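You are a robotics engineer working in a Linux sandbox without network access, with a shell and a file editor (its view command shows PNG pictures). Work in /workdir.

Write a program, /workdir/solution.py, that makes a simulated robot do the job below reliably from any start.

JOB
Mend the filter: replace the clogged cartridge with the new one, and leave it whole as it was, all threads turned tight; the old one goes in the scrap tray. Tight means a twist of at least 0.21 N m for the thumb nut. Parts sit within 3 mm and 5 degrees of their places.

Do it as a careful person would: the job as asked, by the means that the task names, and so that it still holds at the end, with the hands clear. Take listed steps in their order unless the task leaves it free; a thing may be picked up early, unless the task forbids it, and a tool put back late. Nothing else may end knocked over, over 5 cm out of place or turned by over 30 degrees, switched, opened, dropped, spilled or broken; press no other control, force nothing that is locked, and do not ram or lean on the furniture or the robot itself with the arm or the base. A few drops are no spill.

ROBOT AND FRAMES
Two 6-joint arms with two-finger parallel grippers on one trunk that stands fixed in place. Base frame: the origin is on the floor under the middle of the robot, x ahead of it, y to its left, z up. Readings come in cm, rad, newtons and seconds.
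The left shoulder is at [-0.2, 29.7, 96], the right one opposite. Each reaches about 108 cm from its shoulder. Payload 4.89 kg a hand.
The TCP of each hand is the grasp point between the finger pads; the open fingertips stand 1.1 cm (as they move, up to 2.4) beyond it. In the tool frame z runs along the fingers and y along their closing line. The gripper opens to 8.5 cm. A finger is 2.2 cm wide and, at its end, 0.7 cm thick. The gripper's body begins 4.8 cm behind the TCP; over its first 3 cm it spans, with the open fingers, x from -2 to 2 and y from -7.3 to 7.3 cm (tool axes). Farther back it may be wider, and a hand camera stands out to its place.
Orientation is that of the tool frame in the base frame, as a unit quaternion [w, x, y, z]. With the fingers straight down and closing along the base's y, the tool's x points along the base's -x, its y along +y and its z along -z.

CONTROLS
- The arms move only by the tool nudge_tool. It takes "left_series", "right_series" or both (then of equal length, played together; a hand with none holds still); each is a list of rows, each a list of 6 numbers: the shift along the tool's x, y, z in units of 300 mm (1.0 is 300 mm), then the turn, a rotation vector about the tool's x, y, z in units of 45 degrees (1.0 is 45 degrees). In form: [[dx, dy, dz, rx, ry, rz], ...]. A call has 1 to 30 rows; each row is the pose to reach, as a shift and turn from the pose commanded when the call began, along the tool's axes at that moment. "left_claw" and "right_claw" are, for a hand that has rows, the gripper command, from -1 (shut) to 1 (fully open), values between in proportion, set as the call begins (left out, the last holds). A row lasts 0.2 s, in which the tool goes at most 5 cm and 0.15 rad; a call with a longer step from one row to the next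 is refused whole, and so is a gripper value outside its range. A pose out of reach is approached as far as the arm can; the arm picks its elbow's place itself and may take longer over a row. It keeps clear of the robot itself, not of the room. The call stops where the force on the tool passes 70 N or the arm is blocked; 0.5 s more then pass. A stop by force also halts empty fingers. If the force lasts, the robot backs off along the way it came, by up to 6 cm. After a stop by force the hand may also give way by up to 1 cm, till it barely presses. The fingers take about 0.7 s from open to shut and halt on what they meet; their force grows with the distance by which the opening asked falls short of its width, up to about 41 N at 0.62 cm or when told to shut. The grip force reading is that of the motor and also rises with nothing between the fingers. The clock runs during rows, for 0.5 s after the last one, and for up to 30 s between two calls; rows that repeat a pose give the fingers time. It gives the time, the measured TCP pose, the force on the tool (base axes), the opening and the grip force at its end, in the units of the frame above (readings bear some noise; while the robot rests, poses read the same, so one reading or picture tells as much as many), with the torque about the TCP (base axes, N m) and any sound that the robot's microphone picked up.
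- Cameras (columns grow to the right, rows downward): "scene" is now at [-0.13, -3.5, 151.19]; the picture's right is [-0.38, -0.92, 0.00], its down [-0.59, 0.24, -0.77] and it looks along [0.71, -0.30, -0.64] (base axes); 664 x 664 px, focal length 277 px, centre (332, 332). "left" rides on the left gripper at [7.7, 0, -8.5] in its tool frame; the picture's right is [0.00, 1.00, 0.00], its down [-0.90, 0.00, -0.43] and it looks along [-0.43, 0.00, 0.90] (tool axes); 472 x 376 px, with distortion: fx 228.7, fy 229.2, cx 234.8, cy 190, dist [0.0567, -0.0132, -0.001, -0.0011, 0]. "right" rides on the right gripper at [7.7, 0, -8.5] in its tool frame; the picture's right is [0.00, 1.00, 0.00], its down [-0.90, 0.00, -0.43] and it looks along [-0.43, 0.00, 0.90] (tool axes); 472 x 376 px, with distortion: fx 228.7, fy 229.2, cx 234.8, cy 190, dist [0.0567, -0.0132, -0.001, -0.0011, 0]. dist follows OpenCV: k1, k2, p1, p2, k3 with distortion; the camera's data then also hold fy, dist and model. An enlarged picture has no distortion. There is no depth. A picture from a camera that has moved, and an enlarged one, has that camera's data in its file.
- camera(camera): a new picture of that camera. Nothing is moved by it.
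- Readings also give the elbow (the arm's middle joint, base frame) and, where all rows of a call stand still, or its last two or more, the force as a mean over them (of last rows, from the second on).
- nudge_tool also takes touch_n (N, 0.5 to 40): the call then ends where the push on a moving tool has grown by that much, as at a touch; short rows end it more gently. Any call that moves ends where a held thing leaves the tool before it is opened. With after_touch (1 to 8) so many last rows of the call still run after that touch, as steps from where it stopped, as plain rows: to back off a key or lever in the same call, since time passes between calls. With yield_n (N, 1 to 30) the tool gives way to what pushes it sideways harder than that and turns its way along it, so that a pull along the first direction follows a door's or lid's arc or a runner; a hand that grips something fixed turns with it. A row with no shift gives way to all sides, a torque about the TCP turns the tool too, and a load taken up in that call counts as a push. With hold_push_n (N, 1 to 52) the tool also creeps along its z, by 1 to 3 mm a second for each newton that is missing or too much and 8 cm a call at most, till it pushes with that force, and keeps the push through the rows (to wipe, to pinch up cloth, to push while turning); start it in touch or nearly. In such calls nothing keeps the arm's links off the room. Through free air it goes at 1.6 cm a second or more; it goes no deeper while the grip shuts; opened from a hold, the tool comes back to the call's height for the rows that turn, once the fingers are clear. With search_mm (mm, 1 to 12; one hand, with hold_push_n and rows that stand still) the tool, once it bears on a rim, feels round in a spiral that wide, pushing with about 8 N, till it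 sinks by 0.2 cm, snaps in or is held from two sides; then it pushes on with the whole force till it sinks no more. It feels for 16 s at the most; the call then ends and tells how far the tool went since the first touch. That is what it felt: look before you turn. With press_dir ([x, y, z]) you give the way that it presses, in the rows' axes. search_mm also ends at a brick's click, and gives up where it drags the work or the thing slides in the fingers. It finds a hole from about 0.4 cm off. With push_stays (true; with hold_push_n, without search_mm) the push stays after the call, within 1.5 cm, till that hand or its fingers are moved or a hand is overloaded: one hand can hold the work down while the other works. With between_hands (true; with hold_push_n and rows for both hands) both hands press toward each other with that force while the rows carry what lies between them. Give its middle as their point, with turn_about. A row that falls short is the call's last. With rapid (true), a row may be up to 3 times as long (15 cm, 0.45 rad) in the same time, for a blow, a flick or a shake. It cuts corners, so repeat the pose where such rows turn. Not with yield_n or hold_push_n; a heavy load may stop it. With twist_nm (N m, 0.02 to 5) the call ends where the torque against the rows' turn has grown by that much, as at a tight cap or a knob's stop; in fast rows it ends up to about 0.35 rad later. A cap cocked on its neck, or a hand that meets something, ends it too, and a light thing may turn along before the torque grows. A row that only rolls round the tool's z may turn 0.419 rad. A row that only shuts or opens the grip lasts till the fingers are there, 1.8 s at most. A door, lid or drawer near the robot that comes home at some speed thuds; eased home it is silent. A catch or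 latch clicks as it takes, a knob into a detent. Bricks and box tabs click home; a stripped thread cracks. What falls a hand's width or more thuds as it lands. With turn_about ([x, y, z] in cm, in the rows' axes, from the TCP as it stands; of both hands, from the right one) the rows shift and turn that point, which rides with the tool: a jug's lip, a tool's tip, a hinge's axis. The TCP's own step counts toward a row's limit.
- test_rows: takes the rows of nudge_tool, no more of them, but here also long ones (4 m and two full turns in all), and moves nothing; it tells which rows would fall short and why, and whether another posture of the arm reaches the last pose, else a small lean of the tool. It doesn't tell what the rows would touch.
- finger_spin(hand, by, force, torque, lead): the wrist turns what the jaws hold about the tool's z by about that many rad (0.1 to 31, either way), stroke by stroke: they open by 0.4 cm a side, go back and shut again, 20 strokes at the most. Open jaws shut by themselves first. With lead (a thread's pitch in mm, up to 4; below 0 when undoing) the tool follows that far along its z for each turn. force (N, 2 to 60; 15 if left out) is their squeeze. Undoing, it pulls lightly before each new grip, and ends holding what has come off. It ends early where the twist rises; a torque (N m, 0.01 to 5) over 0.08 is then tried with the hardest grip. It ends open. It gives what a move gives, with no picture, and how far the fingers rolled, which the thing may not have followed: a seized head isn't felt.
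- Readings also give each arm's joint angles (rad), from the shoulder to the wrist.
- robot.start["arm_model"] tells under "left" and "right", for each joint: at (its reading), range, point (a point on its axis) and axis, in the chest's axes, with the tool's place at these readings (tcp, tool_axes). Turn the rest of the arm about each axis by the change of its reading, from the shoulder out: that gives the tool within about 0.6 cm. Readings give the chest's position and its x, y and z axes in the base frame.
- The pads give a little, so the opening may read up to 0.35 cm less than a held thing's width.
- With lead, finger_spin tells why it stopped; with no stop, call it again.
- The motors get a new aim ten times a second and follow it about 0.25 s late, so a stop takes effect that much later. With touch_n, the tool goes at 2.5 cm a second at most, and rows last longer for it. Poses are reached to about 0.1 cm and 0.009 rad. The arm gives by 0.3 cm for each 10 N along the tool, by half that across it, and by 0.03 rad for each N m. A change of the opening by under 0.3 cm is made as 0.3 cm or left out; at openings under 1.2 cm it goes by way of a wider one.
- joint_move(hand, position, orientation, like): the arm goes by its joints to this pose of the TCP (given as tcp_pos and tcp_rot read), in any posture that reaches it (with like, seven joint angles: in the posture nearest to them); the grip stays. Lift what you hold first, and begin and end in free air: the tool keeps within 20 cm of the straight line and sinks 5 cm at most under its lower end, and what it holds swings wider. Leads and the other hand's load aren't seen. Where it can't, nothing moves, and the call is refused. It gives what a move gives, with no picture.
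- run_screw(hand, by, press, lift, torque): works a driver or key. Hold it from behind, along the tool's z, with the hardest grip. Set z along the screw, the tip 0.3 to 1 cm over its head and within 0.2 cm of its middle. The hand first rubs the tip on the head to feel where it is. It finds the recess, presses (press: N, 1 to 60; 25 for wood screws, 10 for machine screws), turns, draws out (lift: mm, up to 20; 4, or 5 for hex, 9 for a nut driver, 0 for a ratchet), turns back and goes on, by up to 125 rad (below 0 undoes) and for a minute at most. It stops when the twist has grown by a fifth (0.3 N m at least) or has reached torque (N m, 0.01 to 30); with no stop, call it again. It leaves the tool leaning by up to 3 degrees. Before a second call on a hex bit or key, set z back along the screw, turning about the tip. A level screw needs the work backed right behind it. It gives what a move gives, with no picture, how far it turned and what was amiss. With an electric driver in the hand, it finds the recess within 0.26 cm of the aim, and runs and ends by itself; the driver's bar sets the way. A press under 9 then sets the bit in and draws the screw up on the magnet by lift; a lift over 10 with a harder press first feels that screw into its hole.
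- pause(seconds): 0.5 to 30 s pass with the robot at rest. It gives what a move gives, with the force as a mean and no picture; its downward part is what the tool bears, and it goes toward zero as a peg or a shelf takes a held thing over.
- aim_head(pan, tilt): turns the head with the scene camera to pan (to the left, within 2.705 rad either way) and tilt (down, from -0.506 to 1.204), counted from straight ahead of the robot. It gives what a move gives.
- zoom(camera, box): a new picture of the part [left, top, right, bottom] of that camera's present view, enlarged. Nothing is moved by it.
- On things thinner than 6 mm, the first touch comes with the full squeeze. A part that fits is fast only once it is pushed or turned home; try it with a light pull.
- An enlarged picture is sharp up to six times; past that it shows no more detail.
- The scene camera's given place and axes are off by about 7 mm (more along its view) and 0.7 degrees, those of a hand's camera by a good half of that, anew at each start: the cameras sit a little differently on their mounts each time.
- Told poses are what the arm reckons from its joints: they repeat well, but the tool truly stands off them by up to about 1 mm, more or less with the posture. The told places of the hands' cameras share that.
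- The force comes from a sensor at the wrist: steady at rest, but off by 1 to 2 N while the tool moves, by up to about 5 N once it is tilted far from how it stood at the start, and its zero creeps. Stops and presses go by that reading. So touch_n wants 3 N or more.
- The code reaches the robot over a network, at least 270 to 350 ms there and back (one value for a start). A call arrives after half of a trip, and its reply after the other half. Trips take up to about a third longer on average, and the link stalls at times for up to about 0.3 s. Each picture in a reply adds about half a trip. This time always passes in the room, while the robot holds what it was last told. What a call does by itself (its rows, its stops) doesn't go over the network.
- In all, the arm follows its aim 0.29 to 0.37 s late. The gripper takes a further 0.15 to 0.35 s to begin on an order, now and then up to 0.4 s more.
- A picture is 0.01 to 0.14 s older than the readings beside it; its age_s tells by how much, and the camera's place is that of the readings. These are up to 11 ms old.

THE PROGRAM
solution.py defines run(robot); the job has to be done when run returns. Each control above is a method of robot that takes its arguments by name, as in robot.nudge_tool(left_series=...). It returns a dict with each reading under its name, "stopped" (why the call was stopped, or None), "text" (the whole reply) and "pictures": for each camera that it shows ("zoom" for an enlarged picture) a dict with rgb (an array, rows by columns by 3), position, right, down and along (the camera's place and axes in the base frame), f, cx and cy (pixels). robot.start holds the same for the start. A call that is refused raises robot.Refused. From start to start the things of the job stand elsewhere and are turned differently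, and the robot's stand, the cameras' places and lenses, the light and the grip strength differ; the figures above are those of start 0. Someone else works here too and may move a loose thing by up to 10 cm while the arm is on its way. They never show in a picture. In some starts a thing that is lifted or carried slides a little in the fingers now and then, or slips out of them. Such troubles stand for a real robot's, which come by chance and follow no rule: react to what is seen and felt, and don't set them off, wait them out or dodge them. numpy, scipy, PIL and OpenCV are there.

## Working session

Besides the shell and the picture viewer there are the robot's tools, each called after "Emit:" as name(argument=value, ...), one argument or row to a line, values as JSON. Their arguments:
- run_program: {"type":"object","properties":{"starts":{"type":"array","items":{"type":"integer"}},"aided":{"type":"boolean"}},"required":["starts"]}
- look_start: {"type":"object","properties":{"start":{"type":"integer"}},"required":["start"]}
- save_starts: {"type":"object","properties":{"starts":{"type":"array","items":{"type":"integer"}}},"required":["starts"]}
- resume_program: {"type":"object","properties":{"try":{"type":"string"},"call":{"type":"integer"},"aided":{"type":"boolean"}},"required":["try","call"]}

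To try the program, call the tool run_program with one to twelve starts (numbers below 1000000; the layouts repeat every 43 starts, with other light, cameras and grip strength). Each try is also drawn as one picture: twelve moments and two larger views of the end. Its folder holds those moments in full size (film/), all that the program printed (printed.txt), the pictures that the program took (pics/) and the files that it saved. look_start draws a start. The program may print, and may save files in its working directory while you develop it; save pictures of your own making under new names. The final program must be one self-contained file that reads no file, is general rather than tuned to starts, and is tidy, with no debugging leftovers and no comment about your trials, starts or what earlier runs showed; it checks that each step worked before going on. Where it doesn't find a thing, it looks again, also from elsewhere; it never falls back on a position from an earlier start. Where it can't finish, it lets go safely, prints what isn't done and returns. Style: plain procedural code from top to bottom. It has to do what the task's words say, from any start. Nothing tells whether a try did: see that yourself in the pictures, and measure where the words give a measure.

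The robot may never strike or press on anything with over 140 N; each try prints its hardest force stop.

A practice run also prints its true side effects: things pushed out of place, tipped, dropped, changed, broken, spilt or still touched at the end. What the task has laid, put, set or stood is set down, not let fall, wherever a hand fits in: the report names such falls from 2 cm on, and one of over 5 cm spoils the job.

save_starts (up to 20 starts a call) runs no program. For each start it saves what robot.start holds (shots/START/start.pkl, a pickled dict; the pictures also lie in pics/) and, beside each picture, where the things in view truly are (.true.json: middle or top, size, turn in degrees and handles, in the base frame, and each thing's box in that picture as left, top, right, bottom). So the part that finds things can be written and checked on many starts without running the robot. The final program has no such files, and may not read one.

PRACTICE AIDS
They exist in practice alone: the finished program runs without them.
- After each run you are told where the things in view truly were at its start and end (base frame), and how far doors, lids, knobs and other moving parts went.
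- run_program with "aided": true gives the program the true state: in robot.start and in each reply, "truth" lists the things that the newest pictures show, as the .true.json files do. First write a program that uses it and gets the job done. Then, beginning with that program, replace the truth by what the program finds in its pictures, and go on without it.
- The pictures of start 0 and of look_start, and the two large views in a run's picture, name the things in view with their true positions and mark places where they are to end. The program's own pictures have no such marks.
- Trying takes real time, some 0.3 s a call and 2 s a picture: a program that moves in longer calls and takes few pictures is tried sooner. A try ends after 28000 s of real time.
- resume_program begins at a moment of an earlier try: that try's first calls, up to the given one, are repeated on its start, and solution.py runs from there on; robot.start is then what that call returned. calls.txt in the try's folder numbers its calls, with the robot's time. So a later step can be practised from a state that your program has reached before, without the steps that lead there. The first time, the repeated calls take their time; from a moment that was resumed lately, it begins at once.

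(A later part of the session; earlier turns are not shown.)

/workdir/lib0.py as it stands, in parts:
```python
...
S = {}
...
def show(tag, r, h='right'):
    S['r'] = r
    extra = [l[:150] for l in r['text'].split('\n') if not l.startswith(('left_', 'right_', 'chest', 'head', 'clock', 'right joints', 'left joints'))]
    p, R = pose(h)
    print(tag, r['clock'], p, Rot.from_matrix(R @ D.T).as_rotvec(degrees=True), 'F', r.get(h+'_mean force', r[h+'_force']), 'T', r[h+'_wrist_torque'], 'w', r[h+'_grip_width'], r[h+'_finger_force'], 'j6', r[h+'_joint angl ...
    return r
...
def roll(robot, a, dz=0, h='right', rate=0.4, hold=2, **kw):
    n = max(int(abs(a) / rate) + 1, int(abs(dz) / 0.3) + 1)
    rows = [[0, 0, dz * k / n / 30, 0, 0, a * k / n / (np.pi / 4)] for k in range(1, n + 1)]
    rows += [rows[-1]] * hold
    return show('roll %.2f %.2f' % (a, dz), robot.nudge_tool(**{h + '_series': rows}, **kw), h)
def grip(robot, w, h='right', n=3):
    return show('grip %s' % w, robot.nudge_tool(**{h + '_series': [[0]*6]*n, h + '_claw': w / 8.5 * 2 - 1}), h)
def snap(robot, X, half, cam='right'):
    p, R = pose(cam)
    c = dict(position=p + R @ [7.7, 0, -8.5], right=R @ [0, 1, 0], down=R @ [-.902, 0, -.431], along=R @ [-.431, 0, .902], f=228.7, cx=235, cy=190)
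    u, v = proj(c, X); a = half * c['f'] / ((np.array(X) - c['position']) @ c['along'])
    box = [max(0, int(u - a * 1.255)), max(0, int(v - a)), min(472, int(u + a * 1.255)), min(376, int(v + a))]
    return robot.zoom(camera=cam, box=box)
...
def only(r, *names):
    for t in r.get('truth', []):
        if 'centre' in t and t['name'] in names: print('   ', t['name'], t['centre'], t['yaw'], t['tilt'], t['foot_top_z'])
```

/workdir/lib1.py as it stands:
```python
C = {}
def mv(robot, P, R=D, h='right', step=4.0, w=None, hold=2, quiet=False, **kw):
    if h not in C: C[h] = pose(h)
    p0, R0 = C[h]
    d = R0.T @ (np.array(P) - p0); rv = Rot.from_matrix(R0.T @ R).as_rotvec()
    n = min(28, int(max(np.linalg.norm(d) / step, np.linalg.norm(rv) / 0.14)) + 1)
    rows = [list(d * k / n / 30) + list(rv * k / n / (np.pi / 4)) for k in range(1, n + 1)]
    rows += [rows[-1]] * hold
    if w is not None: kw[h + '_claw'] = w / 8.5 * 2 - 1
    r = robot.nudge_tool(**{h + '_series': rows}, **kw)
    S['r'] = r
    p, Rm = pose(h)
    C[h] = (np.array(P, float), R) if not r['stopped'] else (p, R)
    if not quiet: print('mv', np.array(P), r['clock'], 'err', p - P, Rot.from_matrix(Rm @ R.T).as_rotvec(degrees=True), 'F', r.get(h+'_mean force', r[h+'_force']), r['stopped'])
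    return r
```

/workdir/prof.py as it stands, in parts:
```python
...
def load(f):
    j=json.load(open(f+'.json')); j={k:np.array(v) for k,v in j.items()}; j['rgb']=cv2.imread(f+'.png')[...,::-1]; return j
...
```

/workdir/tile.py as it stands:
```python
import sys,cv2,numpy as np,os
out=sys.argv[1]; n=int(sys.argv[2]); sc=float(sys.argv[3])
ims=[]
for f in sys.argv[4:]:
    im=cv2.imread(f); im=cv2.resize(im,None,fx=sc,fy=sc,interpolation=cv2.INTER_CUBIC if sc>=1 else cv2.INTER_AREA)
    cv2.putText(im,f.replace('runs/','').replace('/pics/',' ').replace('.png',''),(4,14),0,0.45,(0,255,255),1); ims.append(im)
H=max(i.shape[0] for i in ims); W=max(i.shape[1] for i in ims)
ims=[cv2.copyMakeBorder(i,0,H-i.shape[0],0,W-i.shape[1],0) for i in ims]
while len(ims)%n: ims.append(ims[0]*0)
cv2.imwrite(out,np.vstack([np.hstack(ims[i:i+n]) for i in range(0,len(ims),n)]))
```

Emit:
resume_program(
  try="011_start0",
  call=106,
  aided=true,
)

```text
start 0: the program ran to its end; ended at 315 s after 56 calls; force stops 0; side effects: cf nut is still touched; picture: runs/019_start0/film.png
truly, at the start (base frame, cm): filter base middle [79.9, -26.8, 81.7], turned -105.0 degrees; new cartridge middle [78.1, -55.9, 78.5], turned 3.0 degrees; seal ring middle [79.9, -26.8, 85.3], turned -105.0 degrees; filter bowl middle [79.9, -26.8, 83.0], turned -105.0 degrees; thumb nut middle [79.9, -26.8, 89.0], turned -105.0 degrees; clogged cartridge middle [79.9, -26.8, 81.3], turned -105.0 degrees; scrap tray top [85.3, 4.5, 74.4], turned -110.0 degrees; cartridge board middle [73.9, -57.4, 75.0], turned -91.0 degrees; scrap tray middle [85.3, 4.5, 75.7], turned -110.0 degrees
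truly, at the end (base frame, cm): filter base middle [79.9, -26.8, 81.7], turned -105.0 degrees; new cartridge middle [79.9, -26.8, 81.3], turned 2.0 degrees; seal ring middle [79.9, -26.8, 85.3], turned -104.0 degrees; filter bowl middle [80.0, -26.8, 83.0], turned -105.0 degrees; thumb nut middle [79.9, -26.8, 89.7], turned 179.0 degrees; clogged cartridge middle [84.0, 3.5, 77.7], turned -105.0 degrees; scrap tray top [85.3, 4.5, 74.4], turned -110.0 degrees; coolant filter leaflet middle [97.9, -32.2, 87.3], turned -89.0 degrees; spares carton middle [102.8, -27.8, 118.5], turned -94.0 degrees; cartridge board middle [73.9, -57.4, 75.0], turned -91.0 degrees; scrap tray middle [85.3, 4.5, 75.7], turned -110.0 degrees; punch board middle [92.0, -18.8, 53.2], turned -90.0 degrees
8, 81.7] -105.0 0 [74.0, 89.3]
    seal ring [79.9, -26.8, 85.3] -104.0 0 [84.6, 86.0]
mv [ 71.  -14.1  94. ] 275.5 err [0.02 0.   0.08] [0.11 0.34 0.  ] F [-0.34, 0.18, -0.24] None
mv [ 71.  -14.1  88. ] 277.2 err [-0.05  0.03  0.1 ] [0.11 0.34 0.  ] F [0.14, -0.13, -0.09] None
mv [ 71.  -14.1  85.2] 279.2 err [-0.04  0.02  0.1 ] [0.11 0.34 0.  ] F [-0.62, -0.39, -0.13] None
grip 0 281.6 [ 70.97 -14.08  85.31] [0.11 0.34 0.  ] F [-0.73, -0.52, -0.07] T [0.1, -0.13, 0.0] w 3.08 40.2 j6 0.213 
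mv [ 71.  -14.1 101.5] 283.9 err [ 0.06 -0.03  0.09] [0.23 0.34 0.  ] F [-0.39, -0.05, -0.25] None
mv [ 79.88 -26.76 101.5 ] 286.2 err [ 0.12 -0.06  0.06] [0.23 0.34 0.  ] F [0.04, -0.77, -0.68] None
bowl
    filter base [79.9, -26.8, 81.7] -105.0 0 [74.0, 89.3]
    filter bowl [80.0, -26.9, 95.3] -105.0 0 [90.2, 100.3]
mv [ 79.88 -26.76  88.5 ] 293.3 err [ 0.03 -0.01  0.8 ] [0.23 0.34 0.  ] F [-0.8, -0.2, 0.6] stopped in row 29 (right hand): the force on the tool changed by as much as was asked; the commanded pose now lies on the row's line, as far along as the tool got
grip 6 295.3 [ 79.9  -26.77  89.3 ] [0.23 0.34 0.  ] F [-0.55, -0.57, 0.11] T [0.11, -0.07, 0.0] w 6.05 0.0 j6 0.023 
mv [ 79.88 -26.76  94.  ] 297.1 err [ 0.   -0.01  0.  ] [0.23 0.34 0.  ] F [-0.62, 0.0, -0.09] None
bowl
    filter base [79.9, -26.8, 81.7] -105.0 0 [74.0, 89.3]
    filter bowl [80.0, -26.8, 83.0] -105.0 0 [78.0, 88.1]
mv [ 72 -42  94] 300.0 err [-0.02  0.01 -0.03] [0.23 0.34 0.  ] F [-0.71, -0.34, -0.34] None
mv [ 72 -42  80] 302.1 err [-0.02  0.03  0.02] [0.23 0.34 0.  ] F [-0.11, -0.52, -0.53] None
mv [ 72.  -42.   76.7] 304.3 err [-0.05  0.04  0.01] [0.23 0.34 0.  ] F [0.26, -0.32, -0.19] None
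grip 0 306.6 [ 71.95 -41.97  76.72] [0.23 0.34 0.  ] F [0.11, -0.49, -0.03] T [0.05, -0.01, -0.01] w 3.2 40.9 j6 -0.206 
mv [ 72 -42  93] 309.0 err [0.01 0.03 0.01] [0.23 0.34 0.  ] F [-0.74, -0.09, -0.13] None
mv [ 79.88 -26.76  93.  ] 311.4 err [ 0.    0.02 -0.02] [0.23 0.34 0.  ] F [-0.17, 0.18, -0.61] None
nut
    filter base [79.9, -26.8, 81.7] -105.0 0 [74.0, 89.3]
    thumb nut [80.0, -26.8, 91.1] 179.0 0 [90.2, 92.1]
mv [ 79.88 -26.76  90.5 ] 314.7 err [-0.06  0.02  1.06] [0.23 0.34 0.  ] F [-0.2, 0.0, 0.2] stopped in row 10 (right hand): the force on the tool changed by as much as was asked; the commanded pose now lies on the row's line, as far along as the tool got
nut
    filter base [79.9, -26.8, 81.7] -105.0 0 [74.0, 89.3]
    thumb nut [79.9, -26.8, 89.7] 179.0 0 [88.8, 90.6]
```

```bash
cd /workdir && sed -n '/^cart/,/^ring/p' runs/019_start0/printed.txt | cut -c1-200 | head -40; ls runs/019_start0/pics; tail -2 runs/019_start0/calls.txt; cd runs/019_start0/pics; python ../../../tile.py /workdir/v/b.png 4 1 *.png
```

```text
cart
    filter base [79.9, -26.8, 81.7] -105.0 0 [74.0, 89.3]
    new cartridge [80.0, -26.8, 94.2] 3.0 0 [90.9, 97.6]
mv [ 80.18 -26.76  98.  ] 240.3 err [-0.02  0.    0.03] [0.11 0.   0.  ] F [-0.46, -0.39, -0.41] None
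mv [ 80.18 -26.76  84.5 ] 246.9 err [-0.06  0.04  0.7 ] [0.23 0.34 0.  ] F [-1.1, -0.1, 0.6] stopped in row 29 (right hand): the force on the tool changed by as much as was asked; the commanded pose n
cart
    filter base [79.9, -26.8, 81.7] -105.0 0 [74.0, 89.3]
    new cartridge [80.1, -26.8, 81.4] 3.0 4 [78.0, 84.9]
grip 7 249.6 [ 80.12 -26.72  85.21] [0.11 0.34 0.  ] F [0.04, -0.39, -0.27] T [0.09, 0.03, -0.02] w 7.07 0.0 j6 0.024 
mv [ 79.88 -26.76  94.  ] 251.6 err [ 0.04 -0.03  0.06] [0.11 0.34 0.  ] F [-0.08, -0.02, -0.28] None
cart
    filter base [79.9, -26.8, 81.7] -105.0 0 [74.0, 89.3]
    new cartridge [79.9, -26.8, 81.3] 2.0 0 [78.0, 84.6]
mv [ 68.  -30.1  94. ] 254.3 err [ 0.04 -0.01  0.08] [0.23 0.34 0.  ] F [-0.56, -0.03, -0.59] None
mv [ 68.  -30.1  79. ] 256.5 err [-0.05 -0.02  0.1 ] [0.23 0.34 0.  ] F [0.33, -0.2, -0.48] None
mv [ 68.  -30.1  76.5] 258.4 err [-0.09  0.03  0.14] [0.23 0.34 0.  ] F [-0.29, -0.25, 0.03] None
grip 0 261.2 [ 67.92 -30.06  76.65] [0.23 0.34 0.  ] F [-0.44, -0.26, 0.11] T [0.05, -0.11, -0.02] w 3.67 40.1 j6 -0.024 
mv [ 68.  -30.1  93. ] 264.1 err [ 0.05 -0.03  0.13] [0.23 0.34 0.  ] F [-0.93, -0.26, 0.33] None
mv [ 79.88 -26.76  93.  ] 266.3 err [ 0.07 -0.04  0.06] [0.23 0.34 0.  ] F [0.16, -0.04, -0.07] None
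ring
137_zoom.json
137_zoom.png
138_right.json
138_right.png
147_zoom.json
147_zoom.png
154_zoom.json
154_zoom.png
157_zoom.json
157_zoom.png
161_zoom.json
161_zoom.png
164_zoom.json
164_zoom.png
170_zoom.json
170_zoom.png
173_zoom.json
173_zoom.png
178_zoom.json
178_zoom.png
186_zoom.json
186_zoom.png
190_zoom.json
190_zoom.png
198_zoom.json
198_zoom.png
200_zoom.json
200_zoom.png
161 314.7 s nudge_tool
162 315.0 s zoom
```

View /workdir/v/b.png

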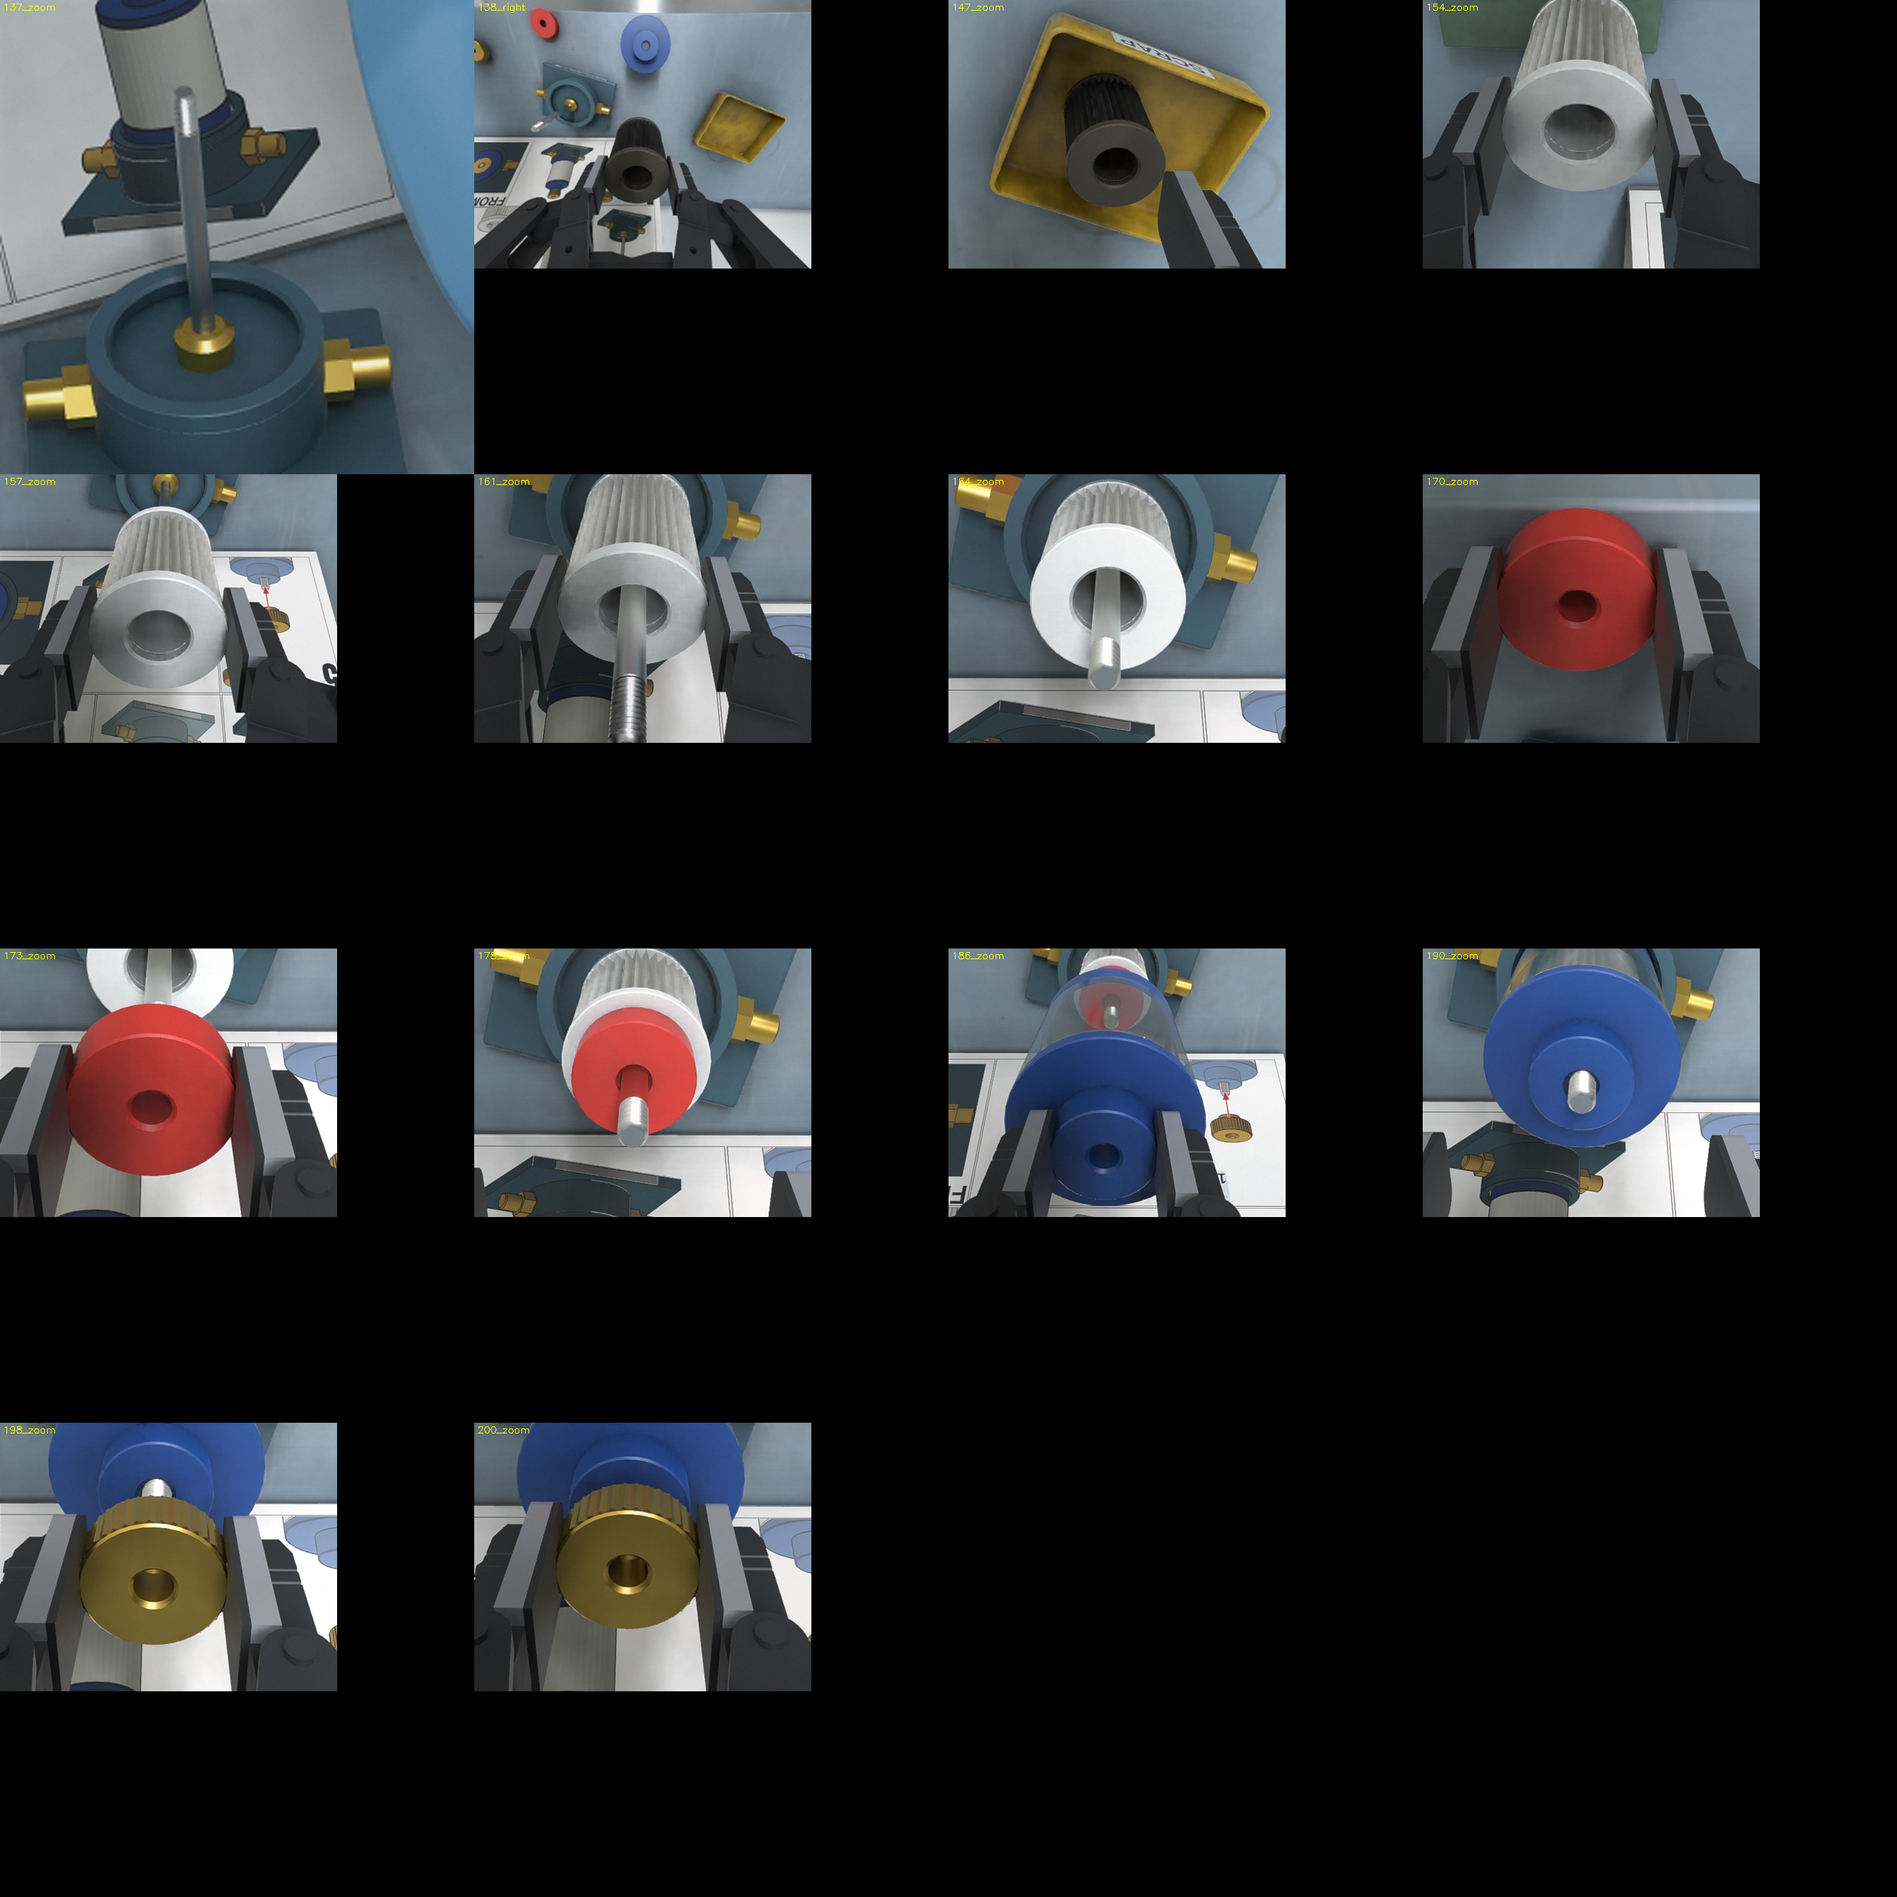

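```bash
cd /workdir && cat lib0.py lib1.py > solution.py && cat >> solution.py <<'EOF'
def run(robot):
    show('s', robot.pause(seconds=0.5))
    F = np.array([79.88, -26.76, 0])
    roll(robot, -2.8)
    for k in range(10):
        r = roll(robot, 5.6, 0.125 * 5.6 / 6.283 + (0.05 if k == 0 else 0), twist_nm=0.12)
        only(snap(robot, F + [0, 0, 90], 3), 'thumb nut', 'filter base')
        if r['stopped']: break
        grip(robot, 4.0)
        roll(robot, -5.6)
        grip(robot, 0)
    show('p', robot.pause(seconds=0.5))
    grip(robot, 4.0)
    roll(robot, -1 - S['r']['right_joint angles'][6])
    grip(robot, 0)
    show('p', robot.pause(seconds=0.5))
    for k in range(14):
        r = roll(robot, 0.06, rate=0.05)
        only(snap(robot, F + [0, 0, 90], 3), 'thumb nut', 'filter base')
        if abs(r['right_wrist_torque'][2]) > 0.5: break
EOF
```

```text
(no output)
```

Emit:
resume_program(
  try="019_start0",
  call=162,
  aided=true,
)

```text
start 0: the program ran to its end; ended at 445 s after 67 calls; force stops 0; side effects: cf nut is still touched; picture: runs/020_start0/film.png
truly, at the start (base frame, cm): filter base middle [79.9, -26.8, 81.7], turned -105.0 degrees; new cartridge middle [78.1, -55.9, 78.5], turned 3.0 degrees; seal ring middle [79.9, -26.8, 85.3], turned -105.0 degrees; filter bowl middle [79.9, -26.8, 83.0], turned -105.0 degrees; thumb nut middle [79.9, -26.8, 89.0], turned -105.0 degrees; clogged cartridge middle [79.9, -26.8, 81.3], turned -105.0 degrees; scrap tray top [85.3, 4.5, 74.4], turned -110.0 degrees; cartridge board middle [73.9, -57.4, 75.0], turned -91.0 degrees; scrap tray middle [85.3, 4.5, 75.7], turned -110.0 degrees
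truly, at the end (base frame, cm): filter base middle [79.9, -26.8, 81.7], turned -104.0 degrees; new cartridge middle [79.9, -26.7, 81.3], turned 3.0 degrees; seal ring middle [79.9, -26.8, 85.3], turned -104.0 degrees; filter bowl middle [79.9, -26.8, 83.0], turned -105.0 degrees; thumb nut middle [79.9, -26.8, 89.0], turned 150.0 degrees; clogged cartridge middle [84.0, 3.5, 77.7], turned -105.0 degrees; scrap tray top [85.3, 4.5, 74.4], turned -110.0 degrees; coolant filter leaflet middle [97.9, -32.2, 87.3], turned -89.0 degrees; scrap tray middle [85.3, 4.5, 75.7], turned -110.0 degrees; spares carton middle [102.8, -27.8, 118.5], turned -94.0 degrees; punch board middle [92.0, -18.8, 53.2], turned -90.0 degrees
.0, 89.3]
    thumb nut [79.9, -26.8, 89.0] 160.0 0 [88.1, 89.9]
roll 0.06 0.00 423.9 [ 79.86 -26.74  90.81] [ 0.35 -0.23 42.09] F [0.05, -0.43, 0.18] T [0.31, 0.15, 0.22] w 3.2 40.6 j6 -0.71 
    filter base [79.9, -26.8, 81.7] -104.0 0 [74.0, 89.3]
    thumb nut [79.9, -26.8, 89.0] 158.0 0 [88.1, 89.9]
roll 0.06 0.00 426.2 [ 79.86 -26.74  90.81] [ 0.23 -0.23 38.28] F [0.27, 0.11, 0.31] T [-0.19, -0.14, 0.22] w 3.2 40.5 j6 -0.646 
    filter base [79.9, -26.8, 81.7] -104.0 0 [74.0, 89.3]
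    thumb nut [79.9, -26.8, 89.0] 157.0 0 [88.1, 89.9]
roll 0.06 0.00 428.5 [ 79.87 -26.74  90.8 ] [ 0.23  0.   35.02] F [0.4, -0.32, 0.1] T [-0.11, -0.11, 0.22] w 3.2 40.8 j6 -0.586 
    filter base [79.9, -26.8, 81.7] -104.0 0 [74.0, 89.3]
    thumb nut [79.9, -26.8, 89.0] 157.0 0 [88.1, 89.9]
roll 0.06 0.00 430.9 [ 79.87 -26.73  90.8 ] [ 0.23 -0.12 31.58] F [0.18, 0.18, -0.23] T [0.11, 0.06, 0.15] w 3.17 40.3 j6 -0.527 
    filter base [79.9, -26.8, 81.7] -104.0 0 [74.0, 89.3]
    thumb nut [79.9, -26.8, 89.0] 157.0 0 [88.1, 89.9]
roll 0.06 0.00 433.2 [ 79.87 -26.73  90.8 ] [ 0.12 -0.23 27.66] F [0.06, -0.63, -0.19] T [0.13, -0.02, 0.03] w 3.17 40.3 j6 -0.459 
    filter base [79.9, -26.8, 81.7] -104.0 0 [74.0, 89.3]
    thumb nut [79.9, -26.8, 89.0] 157.0 0 [88.1, 89.9]
roll 0.06 0.00 435.5 [ 79.87 -26.73  90.8 ] [ 0.12 -0.23 24.49] F [0.27, -0.16, 0.33] T [0.19, 0.19, -0.04] w 3.11 40.8 j6 -0.403 
    filter base [79.9, -26.8, 81.7] -104.0 0 [74.0, 89.3]
    thumb nut [79.9, -26.8, 89.0] 157.0 0 [88.1, 89.9]
roll 0.06 0.00 437.8 [ 79.87 -26.73  90.8 ] [ 0.23  0.   21.2 ] F [0.15, -0.67, -0.37] T [0.32, -0.02, 0.27] w 3.08 40.8 j6 -0.346 
    filter base [79.9, -26.8, 81.7] -104.0 0 [74.0, 89.3]
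    thumb nut [79.9, -26.8, 89.0] 157.0 0 [88.1, 89.9]
roll 0.06 0.00 440.1 [ 79.88 -26.73  90.79] [ 0.12  0.   17.95] F [-0.08, 0.04, -0.11] T [0.27, 0.0, 0.31] w 3.11 40.8 j6 -0.29 
    filter base [79.9, -26.8, 81.7] -104.0 0 [74.0, 89.3]
    thumb nut [79.9, -26.8, 89.0] 155.0 0 [88.1, 89.9]
roll 0.06 0.00 442.4 [ 79.88 -26.72  90.78] [ 0.23  0.   14.7 ] F [0.08, -0.66, -0.04] T [-0.16, -0.05, 0.43] w 3.11 40.7 j6 -0.234 
    filter base [79.9, -26.8, 81.7] -104.0 0 [74.0, 89.3]
    thumb nut [79.9, -26.8, 89.0] 152.0 0 [88.1, 89.9]
roll 0.06 0.00 444.7 [ 79.92 -26.72  90.77] [ 0.34 -0.11 11.36] F [0.75, -0.35, -0.09] T [-0.03, 0.0, 0.49] w 3.11 40.8 j6 -0.175 
    filter base [79.9, -26.8, 81.7] -104.0 0 [74.0, 89.3]
    thumb nut [79.9, -26.8, 89.0] 150.0 0 [88.1, 89.9]
```

```bash
cd /workdir && cut -c1-250 runs/020_start0/printed.txt | grep -v "^grip 4"
```

```text
s 316.6 [ 79.84 -26.73  91.59] [0.23 0.46 0.  ] F [-2.51, 0.63, 0.43] T [0.04, 0.02, 0.0] w 3.2 40.7 j6 0.023 
roll -2.80 0.00 319.4 [ 79.92 -26.74  91.6 ] [  0.49   0.   160.66] F [0.42, 0.23, 0.31] T [0.07, -0.03, -0.04] w 3.17 40.8 j6 -2.777 
roll 5.60 0.16 323.5 [ 79.89 -26.7   91.48] [  -0.33    0.33 -160.3 ] F [-0.16, 0.41, -0.19] T [0.04, 0.0, -0.02] w 3.11 40.6 j6 2.822 
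    filter base [79.9, -26.8, 81.7] -104.0 0 [74.0, 89.3]
    thumb nut [79.9, -26.8, 89.6] -141.0 0 [88.7, 90.5]
roll -5.60 0.00 330.2 [ 79.88 -26.75  91.41] [  0.33  -0.16 160.55] F [-0.63, 0.03, 0.17] T [-0.01, -0.05, -0.02] w 4.03 0.1 j6 -2.777 
grip 0 332.4 [ 79.89 -26.71  91.43] [  0.33   0.   160.42] F [-0.02, 0.99, 0.12] T [0.07, -0.11, -0.01] w 3.2 40.5 j6 -2.775 
roll 5.60 0.11 338.1 [ 79.89 -26.73  91.32] [  -0.16    0.16 -160.55] F [-0.31, 0.27, 0.34] T [-0.12, -0.1, -0.03] w 3.2 40.9 j6 2.827 
    filter base [79.9, -26.8, 81.7] -104.0 0 [74.0, 89.3]
    thumb nut [79.9, -26.8, 89.5] -102.0 0 [88.6, 90.4]
roll -5.60 0.00 344.9 [ 79.9  -26.79  91.31] [  0.33  -0.16 160.3 ] F [-0.32, -0.19, 0.08] T [0.06, -0.08, -0.02] w 4.0 0.2 j6 -2.773 
grip 0 347.1 [ 79.91 -26.74  91.32] [  0.33  -0.16 160.3 ] F [0.26, 1.01, 0.22] T [0.07, -0.11, -0.03] w 3.17 41.5 j6 -2.773 
roll 5.60 0.11 351.7 [ 79.88 -26.71  91.23] [  -0.33    0.16 -160.42] F [0.77, 1.7, 0.38] T [-0.05, -0.05, -0.03] w 3.17 40.6 j6 2.826 
    filter base [79.9, -26.8, 81.7] -104.0 0 [74.0, 89.3]
    thumb nut [79.9, -26.8, 89.4] -61.0 0 [88.5, 90.3]
roll -5.60 0.00 358.4 [ 79.88 -26.73  91.23] [  0.81  -0.16 160.43] F [-0.2, 0.15, 0.45] T [-0.06, -0.01, 0.01] w 4.03 0.1 j6 -2.777 
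grip 0 360.3 [ 79.88 -26.73  91.24] [  0.65  -0.16 160.43] F [-0.04, 0.33, 0.52] T [-0.04, -0.04, 0.01] w 3.11 41.3 j6 -2.777 
roll 5.60 0.11 364.5 [ 79.89 -26.71  91.1 ] [  -0.16    0.16 -160.55] F [-0.59, -0.28, 0.1] T [0.05, -0.06, 0.0] w 3.11 41.6 j6 2.827 
    filter base [79.9, -26.8, 81.7] -104.0 0 [74.0, 89.3]
    thumb nut [79.9, -26.8, 89.3] -23.0 0 [88.4, 90.2]
roll -5.60 0.00 371.1 [ 79.89 -26.75  91.08] [  0.49   0.16 160.55] F [-0.17, 0.06, 0.21] T [0.03, -0.06, 0.0] w 4.03 0.0 j6 -2.777 
grip 0 373.3 [ 79.9  -26.72  91.09] [  0.33   0.16 160.55] F [0.12, 0.59, 0.48] T [0.04, -0.04, 0.0] w 3.2 40.7 j6 -2.775 
roll 5.60 0.11 377.5 [ 79.88 -26.71  90.99] [  -0.33    0.16 -160.66] F [-0.08, -0.11, -0.22] T [0.02, -0.05, -0.04] w 3.2 40.7 j6 2.829 
    filter base [79.9, -26.8, 81.7] -104.0 0 [74.0, 89.3]
    thumb nut [79.9, -26.8, 89.2] 16.0 0 [88.3, 90.1]
roll -5.60 0.00 384.1 [ 79.87 -26.77  90.96] [  0.49  -0.33 160.55] F [-0.55, -0.12, 0.17] T [0.0, -0.1, -0.01] w 4.0 0.1 j6 -2.779 
grip 0 386.1 [ 79.88 -26.73  90.97] [  0.49  -0.65 160.55] F [-0.27, 1.01, 0.39] T [0.13, -0.1, 0.02] w 3.17 41.0 j6 -2.779 
roll 5.60 0.11 390.7 [ 79.89 -26.73  90.85] [  -0.33    0.16 -160.3 ] F [0.11, 0.08, 0.17] T [-0.05, 0.01, -0.04] w 3.17 40.5 j6 2.822 
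    filter base [79.9, -26.8, 81.7] -104.0 0 [74.0, 89.3]
    thumb nut [79.9, -26.8, 89.1] 56.0 0 [88.2, 90.0]
roll -5.60 0.00 397.3 [ 79.88 -26.78  90.89] [  0.49   0.16 160.41] F [-0.11, -0.14, -0.15] T [0.02, -0.02, 0.0] w 4.03 0.0 j6 -2.775 
grip 0 399.3 [ 79.88 -26.72  90.89] [  0.49   0.   160.3 ] F [0.65, 0.69, 0.06] T [0.09, -0.01, -0.03] w 3.08 41.1 j6 -2.773 
roll 5.60 0.11 403.0 [ 79.87 -26.73  90.8 ] [  0.13   0.25 -82.46] F [0.0, 0.0, 0.6] T [0.03, 0.01, -0.14] w 3.08 40.9 j6 1.464 ['stopped in row 12 (right hand): the torque grew by the amount asked; the commanded pose is now the measured one']
    filter base [79.9, -26.8, 81.7] -104.0 0 [74.0, 89.3]
    thumb nut [79.9, -26.8, 89.0] 173.0 0 [88.1, 89.9]
p 404.9 [ 79.87 -26.73  90.8 ] [  0.13   0.13 -82.46] F [0.19, -0.15, 0.24] T [-0.01, 0.01, -0.06] w 3.08 40.6 j6 1.461 
roll -2.46 0.00 409.4 [ 79.88 -26.76  90.81] [ 0.36  0.   58.67] F [-0.5, -0.24, 0.11] T [0.06, -0.09, -0.01] w 4.03 0.0 j6 -1.002 
grip 0 411.6 [ 79.86 -26.75  90.82] [ 0.36  0.   58.67] F [-0.77, -0.05, 0.32] T [0.05, -0.06, 0.01] w 3.17 41.2 j6 -1.0 
p 412.9 [ 79.86 -26.75  90.82] [ 0.36  0.   58.67] F [-0.93, 0.12, 0.4] T [0.09, -0.02, 0.0] w 3.17 40.3 j6 -1.0 
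roll 0.06 0.00 414.7 [ 79.86 -26.75  90.82] [ 0.36  0.   55.54] F [0.09, 0.18, -0.04] T [-0.01, 0.02, 0.14] w 3.17 40.6 j6 -0.948 
    filter base [79.9, -26.8, 81.7] -104.0 0 [74.0, 89.3]
    thumb nut [79.9, -26.8, 89.0] 170.0 0 [88.1, 89.9]
roll 0.06 0.00 417.0 [ 79.86 -26.75  90.82] [ 0.36  0.   52.1 ] F [-0.01, -0.06, 0.14] T [0.01, -0.13, 0.16] w 3.17 40.5 j6 -0.887 
    filter base [79.9, -26.8, 81.7] -104.0 0 [74.0, 89.3]
    thumb nut [79.9, -26.8, 89.0] 167.0 0 [88.1, 89.9]
roll 0.06 0.00 419.3 [ 79.86 -26.75  90.82] [ 0.35 -0.12 48.77] F [-0.54, -0.39, 0.47] T [-0.07, -0.06, 0.23] w 3.17 40.7 j6 -0.829 
    filter base [79.9, -26.8, 81.7] -104.0 0 [74.0, 89.3]
    thumb nut [79.9, -26.8, 89.0] 163.0 0 [88.1, 89.9]
roll 0.06 0.00 421.6 [ 79.85 -26.75  90.82] [ 0.35 -0.24 45.54] F [-0.27, -0.11, 0.41] T [-0.16, -0.17, 0.23] w 3.17 40.5 j6 -0.771 
    filter base [79.9, -26.8, 81.7] -104.0 0 [74.0, 89.3]
    thumb nut [79.9, -26.8, 89.0] 160.0 0 [88.1, 89.9]
roll 0.06 0.00 423.9 [ 79.86 -26.74  90.81] [ 0.35 -0.23 42.09] F [0.05, -0.43, 0.18] T [0.31, 0.15, 0.22] w 3.2 40.6 j6 -0.71 
    filter base [79.9, -26.8, 81.7] -104.0 0 [74.0, 89.3]
    thumb nut [79.9, -26.8, 89.0] 158.0 0 [88.1, 89.9]
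roll 0.06 0.00 426.2 [ 79.86 -26.74  90.81] [ 0.23 -0.23 38.28] F [0.27, 0.11, 0.31] T [-0.19, -0.14, 0.22] w 3.2 40.5 j6 -0.646 
    filter base [79.9, -26.8, 81.7] -104.0 0 [74.0, 89.3]
    thumb nut [79.9, -26.8, 89.0] 157.0 0 [88.1, 89.9]
roll 0.06 0.00 428.5 [ 79.87 -26.74  90.8 ] [ 0.23  0.   35.02] F [0.4, -0.32, 0.1] T [-0.11, -0.11, 0.22] w 3.2 40.8 j6 -0.586 
    filter base [79.9, -26.8, 81.7] -104.0 0 [74.0, 89.3]
    thumb nut [79.9, -26.8, 89.0] 157.0 0 [88.1, 89.9]
roll 0.06 0.00 430.9 [ 79.87 -26.73  90.8 ] [ 0.23 -0.12 31.58] F [0.18, 0.18, -0.23] T [0.11, 0.06, 0.15] w 3.17 40.3 j6 -0.527 
    filter base [79.9, -26.8, 81.7] -104.0 0 [74.0, 89.3]
    thumb nut [79.9, -26.8, 89.0] 157.0 0 [88.1, 89.9]
roll 0.06 0.00 433.2 [ 79.87 -26.73  90.8 ] [ 0.12 -0.23 27.66] F [0.06, -0.63, -0.19] T [0.13, -0.02, 0.03] w 3.17 40.3 j6 -0.459 
    filter base [79.9, -26.8, 81.7] -104.0 0 [74.0, 89.3]
    thumb nut [79.9, -26.8, 89.0] 157.0 0 [88.1, 89.9]
roll 0.06 0.00 435.5 [ 79.87 -26.73  90.8 ] [ 0.12 -0.23 24.49] F [0.27, -0.16, 0.33] T [0.19, 0.19, -0.04] w 3.11 40.8 j6 -0.403 
    filter base [79.9, -26.8, 81.7] -104.0 0 [74.0, 89.3]
    thumb nut [79.9, -26.8, 89.0] 157.0 0 [88.1, 89.9]
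roll 0.06 0.00 437.8 [ 79.87 -26.73  90.8 ] [ 0.23  0.   21.2 ] F [0.15, -0.67, -0.37] T [0.32, -0.02, 0.27] w 3.08 40.8 j6 -0.346 
    filter base [79.9, -26.8, 81.7] -104.0 0 [74.0, 89.3]
    thumb nut [79.9, -26.8, 89.0] 157.0 0 [88.1, 89.9]
roll 0.06 0.00 440.1 [ 79.88 -26.73  90.79] [ 0.12  0.   17.95] F [-0.08, 0.04, -0.11] T [0.27, 0.0, 0.31] w 3.11 40.8 j6 -0.29 
    filter base [79.9, -26.8, 81.7] -104.0 0 [74.0, 89.3]
    thumb nut [79.9, -26.8, 89.0] 155.0 0 [88.1, 89.9]
roll 0.06 0.00 442.4 [ 79.88 -26.72  90.78] [ 0.23  0.   14.7 ] F [0.08, -0.66, -0.04] T [-0.16, -0.05, 0.43] w 3.11 40.7 j6 -0.234 
    filter base [79.9, -26.8, 81.7] -104.0 0 [74.0, 89.3]
    thumb nut [79.9, -26.8, 89.0] 152.0 0 [88.1, 89.9]
roll 0.06 0.00 444.7 [ 79.92 -26.72  90.77] [ 0.34 -0.11 11.36] F [0.75, -0.35, -0.09] T [-0.03, 0.0, 0.49] w 3.11 40.8 j6 -0.175 
    filter base [79.9, -26.8, 81.7] -104.0 0 [74.0, 89.3]
    thumb nut [79.9, -26.8, 89.0] 150.0 0 [88.1, 89.9]
```

```bash
cd /workdir
ls shots/0 shots/0/pics; python - <<'EOF'
import json,glob,numpy as np,pickle
np.set_printoptions(precision=1,suppress=True)
for s in range(43):
    T={}
    for f in glob.glob(f'shots/{s}/pics/*.true.json'):
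        j=json.load(open(f))
        j=j if isinstance(j,list) else j.get('things',j)
        for t in j:
            if 'centre' in t: T[t['name']]=t
    g=lambda n: np.array(T[n]['centre']) if n in T else np.full(3,np.nan)
    rad=lambda p: np.hypot(p[0]-6,p[1]+42)
    F=g('filter base');C=g('new cartridge');Y=g('scrap tray');L=g('coolant filter leaflet');B=g('cartridge board');fr=g('spares carton')[0]-37.6
    print(s,'F',F[:2],'%.0f'%rad(F),'C',C,'%.0f'%rad(C),T.get('new cartridge',{}).get('tilt'),T.get('new cartridge',{}).get('yaw'),'tray',Y[:2],'%.0f'%rad(Y),'B',B[:2],'L',L[:2]-[9.65,0],'front %.0f'%fr)
st=pickle.load(open('shots/0/start.pkl','rb'))
print(st['arm_model']['right'])
EOF
```

```text
shots/0:
pics
start.pkl

shots/0/pics:
000_left.json
000_left.png
000_left.true.json
000_right.json
000_right.png
000_right.true.json
000_scene.json
000_scene.png
000_scene.true.json
0 F [ 79.9 -26.8] 75 C [ 78.1 -55.9  78.5] 73 0 3.0 tray [85.3  4.5] 92 B [ 73.9 -57.4] L [nan nan] front nan
1 F [ 81.9 -18.5] 79 C [ 79.6 -51.1  78.5] 74 0 127.0 tray [87.1 14.1] 99 B [ 83.6 -48. ] L [nan nan] front nan
2 F [ 84.  -30.3] 79 C [ 82.5 -63.8  76.3] 80 90 20.0 tray [nan nan] nan B [nan nan] L [nan nan] front nan
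3 F [ 85.7 -26.2] 81 C [ 86.7 -52.4  77.8] 81 15 111.0 tray [nan nan] nan B [nan nan] L [nan nan] front nan
4 F [ 83.4 -18.2] 81 C [ 83.1 -48.1  78.5] 77 0 -111.0 tray [81.4 11.1] 92 B [nan nan] L [nan nan] front nan
5 F [ 82.6 -16.4] 81 C [ 82.4 -44.4  78.5] 76 0 -107.0 tray [nan nan] nan B [nan nan] L [nan nan] front nan
6 F [ 71.8 -13.3] 72 C [ 79.6 -52.8  76.3] 74 90 -92.0 tray [nan nan] nan B [nan nan] L [nan nan] front nan
7 F [ 86.5 -15.7] 85 C [ 79.  -50.8  76.3] 74 90 -95.0 tray [nan nan] nan B [nan nan] L [nan nan] front nan
8 F [ 77.9 -27.3] 73 C [ 68.1 -44.   76.3] 62 90 109.0 tray [nan nan] nan B [nan nan] L [nan nan] front nan
9 F [ 77.1 -17.7] 75 C [ 87.7 -42.4  76.3] 82 90 -26.0 tray [83.5 14.5] 96 B [nan nan] L [nan nan] front nan
10 F [ 83.1 -18.2] 81 C [ 84.3 -49.2  78.5] 79 0 57.0 tray [83.2 16. ] 97 B [nan nan] L [nan nan] front nan
11 F [ 77.6 -26.5] 73 C [ 79.2 -46.8  76.3] 73 90 173.0 tray [nan nan] nan B [nan nan] L [nan nan] front nan
12 F [ 82.6 -12.4] 82 C [ 84.9 -48.6  78.5] 79 0 -70.0 tray [nan nan] nan B [ 82.3 -45.5] L [nan nan] front nan
13 F [ 83.7 -28.1] 79 C [ 86.3 -50.   77.8] 81 16 30.0 tray [nan nan] nan B [nan nan] L [nan nan] front nan
14 F [ 81.9 -20.9] 79 C [ 74.9 -55.6  76.3] 70 90 -49.0 tray [nan nan] nan B [nan nan] L [nan nan] front nan
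15 F [ 72.6 -14.8] 72 C [ 66.9 -59.4  76.3] 63 90 -7.0 tray [nan nan] nan B [nan nan] L [nan nan] front nan
16 F [ 82.4 -18.1] 80 C [ 84.4 -36.4  76.3] 79 90 -180.0 tray [nan nan] nan B [nan nan] L [nan nan] front nan
17 F [ 83.6 -19.9] 81 C [ 84.2 -56.   77.8] 79 16 106.0 tray [82.2  9. ] 92 B [ 84.1 -48. ] L [nan nan] front nan
18 F [82.8 -9.5] 83 C [ 86.7 -46.4  78.5] 81 0 33.0 tray [nan nan] nan B [ 82.  -43.6] L [nan nan] front nan
19 F [ 84.4 -28.5] 80 C [ 75.8 -55.3  76.3] 71 90 -115.0 tray [nan nan] nan B [nan nan] L [nan nan] front nan
20 F [ 82.1 -28.9] 77 C [ 84.  -57.5  78.5] 80 0 103.0 tray [nan nan] nan B [nan nan] L [nan nan] front nan
21 F [ 76.8 -20.8] 74 C [ 81.6 -52.2  78.5] 76 0 41.0 tray [nan nan] nan B [ 79.2 -56.3] L [nan nan] front nan
22 F [ 77.6 -22.8] 74 C [ 73.8 -40.7  77.8] 68 17 49.0 tray [nan nan] nan B [ 78.8 -49.2] L [nan nan] front nan
23 F [ 82.4 -11.9] 82 C [ 77.6 -36.4  76.3] 72 90 175.0 tray [79.  16.4] 93 B [ 79.4 -47.9] L [nan nan] front nan
24 F [ 82.7 -26.9] 78 C [ 93.6 -55.9  76.4] 89 90 82.0 tray [nan nan] nan B [nan nan] L [nan nan] front nan
25 F [ 88.2 -34.3] 83 C [ 83.8 -57.5  77.8] 79 16 141.0 tray [nan nan] nan B [nan nan] L [nan nan] front nan
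26 F [ 82.7 -23.7] 79 C [ 78.3 -54.8  76.3] 73 90 -35.0 tray [nan nan] nan B [nan nan] L [nan nan] front nan
27 F [ 78.7 -15.1] 78 C [ 81.5 -46.9  78.5] 76 0 -126.0 tray [nan nan] nan B [ 79.5 -42.7] L [nan nan] front nan
28 F [ 82.8 -18.9] 80 C [ 74.3 -51.3  76.3] 69 90 128.0 tray [nan nan] nan B [nan nan] L [nan nan] front nan
29 F [ 78.1 -39.8] 72 C [ 74.4 -64.3  78.5] 72 0 83.0 tray [80.1 -3.9] 83 B [nan nan] L [nan nan] front nan
30 F [ 86.3 -25.5] 82 C [ 91.6 -54.1  78.5] 86 0 -37.0 tray [nan nan] nan B [nan nan] L [nan nan] front nan
31 F [ 90.2 -31.4] 85 C [ 88.1 -46.4  78.5] 82 0 -152.0 tray [nan nan] nan B [nan nan] L [nan nan] front nan
32 F [ 82.2 -27.6] 78 C [ 90.4 -53.3  76.3] 85 90 -75.0 tray [nan nan] nan B [ 82.4 -59.3] L [nan nan] front nan
33 F [ 87.8 -25.4] 83 C [ 85.3 -58.2  78.5] 81 0 -102.0 tray [nan nan] nan B [nan nan] L [nan nan] front nan
34 F [ 83.5 -18.3] 81 C [ 79.1 -41.   76.3] 73 90 -105.0 tray [83.8 12.7] 95 B [nan nan] L [nan nan] front nan
35 F [ 81.4 -13.3] 81 C [ 87.2 -51.9  78.5] 82 0 -17.0 tray [nan nan] nan B [nan nan] L [nan nan] front nan
36 F [ 85.9 -24.1] 82 C [ 77.2 -51.   76.3] 72 91 -83.0 tray [nan nan] nan B [nan nan] L [nan nan] front nan
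37 F [ 80.3 -24.3] 76 C [ 82.3 -54.8  78.5] 77 0 -42.0 tray [79.9  5.8] 88 B [ 79.1 -57.1] L [nan nan] front nan
38 F [ 81.7 -10.1] 82 C [ 85.2 -49.4  78.5] 80 0 -22.0 tray [nan nan] nan B [ 80.9 -52. ] L [nan nan] front nan
39 F [ 90.4 -39. ] 84 C [ 79.8 -57.3  76.3] 75 90 105.0 tray [nan nan] nan B [nan nan] L [nan nan] front nan
40 F [ 87.5 -21. ] 84 C [ 80.2 -54.5  77.8] 75 15 -30.0 tray [nan nan] nan B [nan nan] L [nan nan] front nan
41 F [ 82.3 -31.2] 77 C [ 81.2 -57.3  76.3] 77 90 -26.0 tray [81.1  4.8] 88 B [nan nan] L [nan nan] front nan
42 F [ 81.5 -24.5] 78 C [ 88.8 -36.4  76.4] 83 90 3.0 tray [nan nan] nan B [ 82.  -48.1] L [nan nan] front nan
{'at': [-0.54699, -0.02478, 0.0, 1.67709, 1.6523, 1.57167, -0.54542], 'range': [[-2.96706, 2.96706], [-1.65806, 1.95477], [0.0, 0.0], [0.03491, 2.86234], [-1.15192, 4.76475], [-2.96706, 2.96706], [-3.05433, 3.05433]], 'point': [[6.0, -42.0, 0.0], [13.18, -30.21, 0.0], [13.18, -30.21, 0.0], [5.47, -40.86, 42.49], [38.84, -61.18, 39.29], [45.44, -50.33, 39.29], [53.98, -55.54, 29.29]], 'axis': [[0.0, 0.0, 1.0], [0.5201, 0.8541, 0.0], [0.0, 0.0, 0.0], [0.5201, 0.8541, 0.0], [-0.5201, -0.8541, 0.0], [-0.8541, 0.5201, 0.0], [-0.0005, -0.0007, -1.0]], 'slides': [False, False, False, False, False, False, False], 'tcp': [53.97, -55.55, 15.09], 'tool_axes': [[-1.0, 0.0015, 0.0005], [0.0015, 1.0, -0.0007], [-0.0005, -0.0007, -1.0]]}
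```

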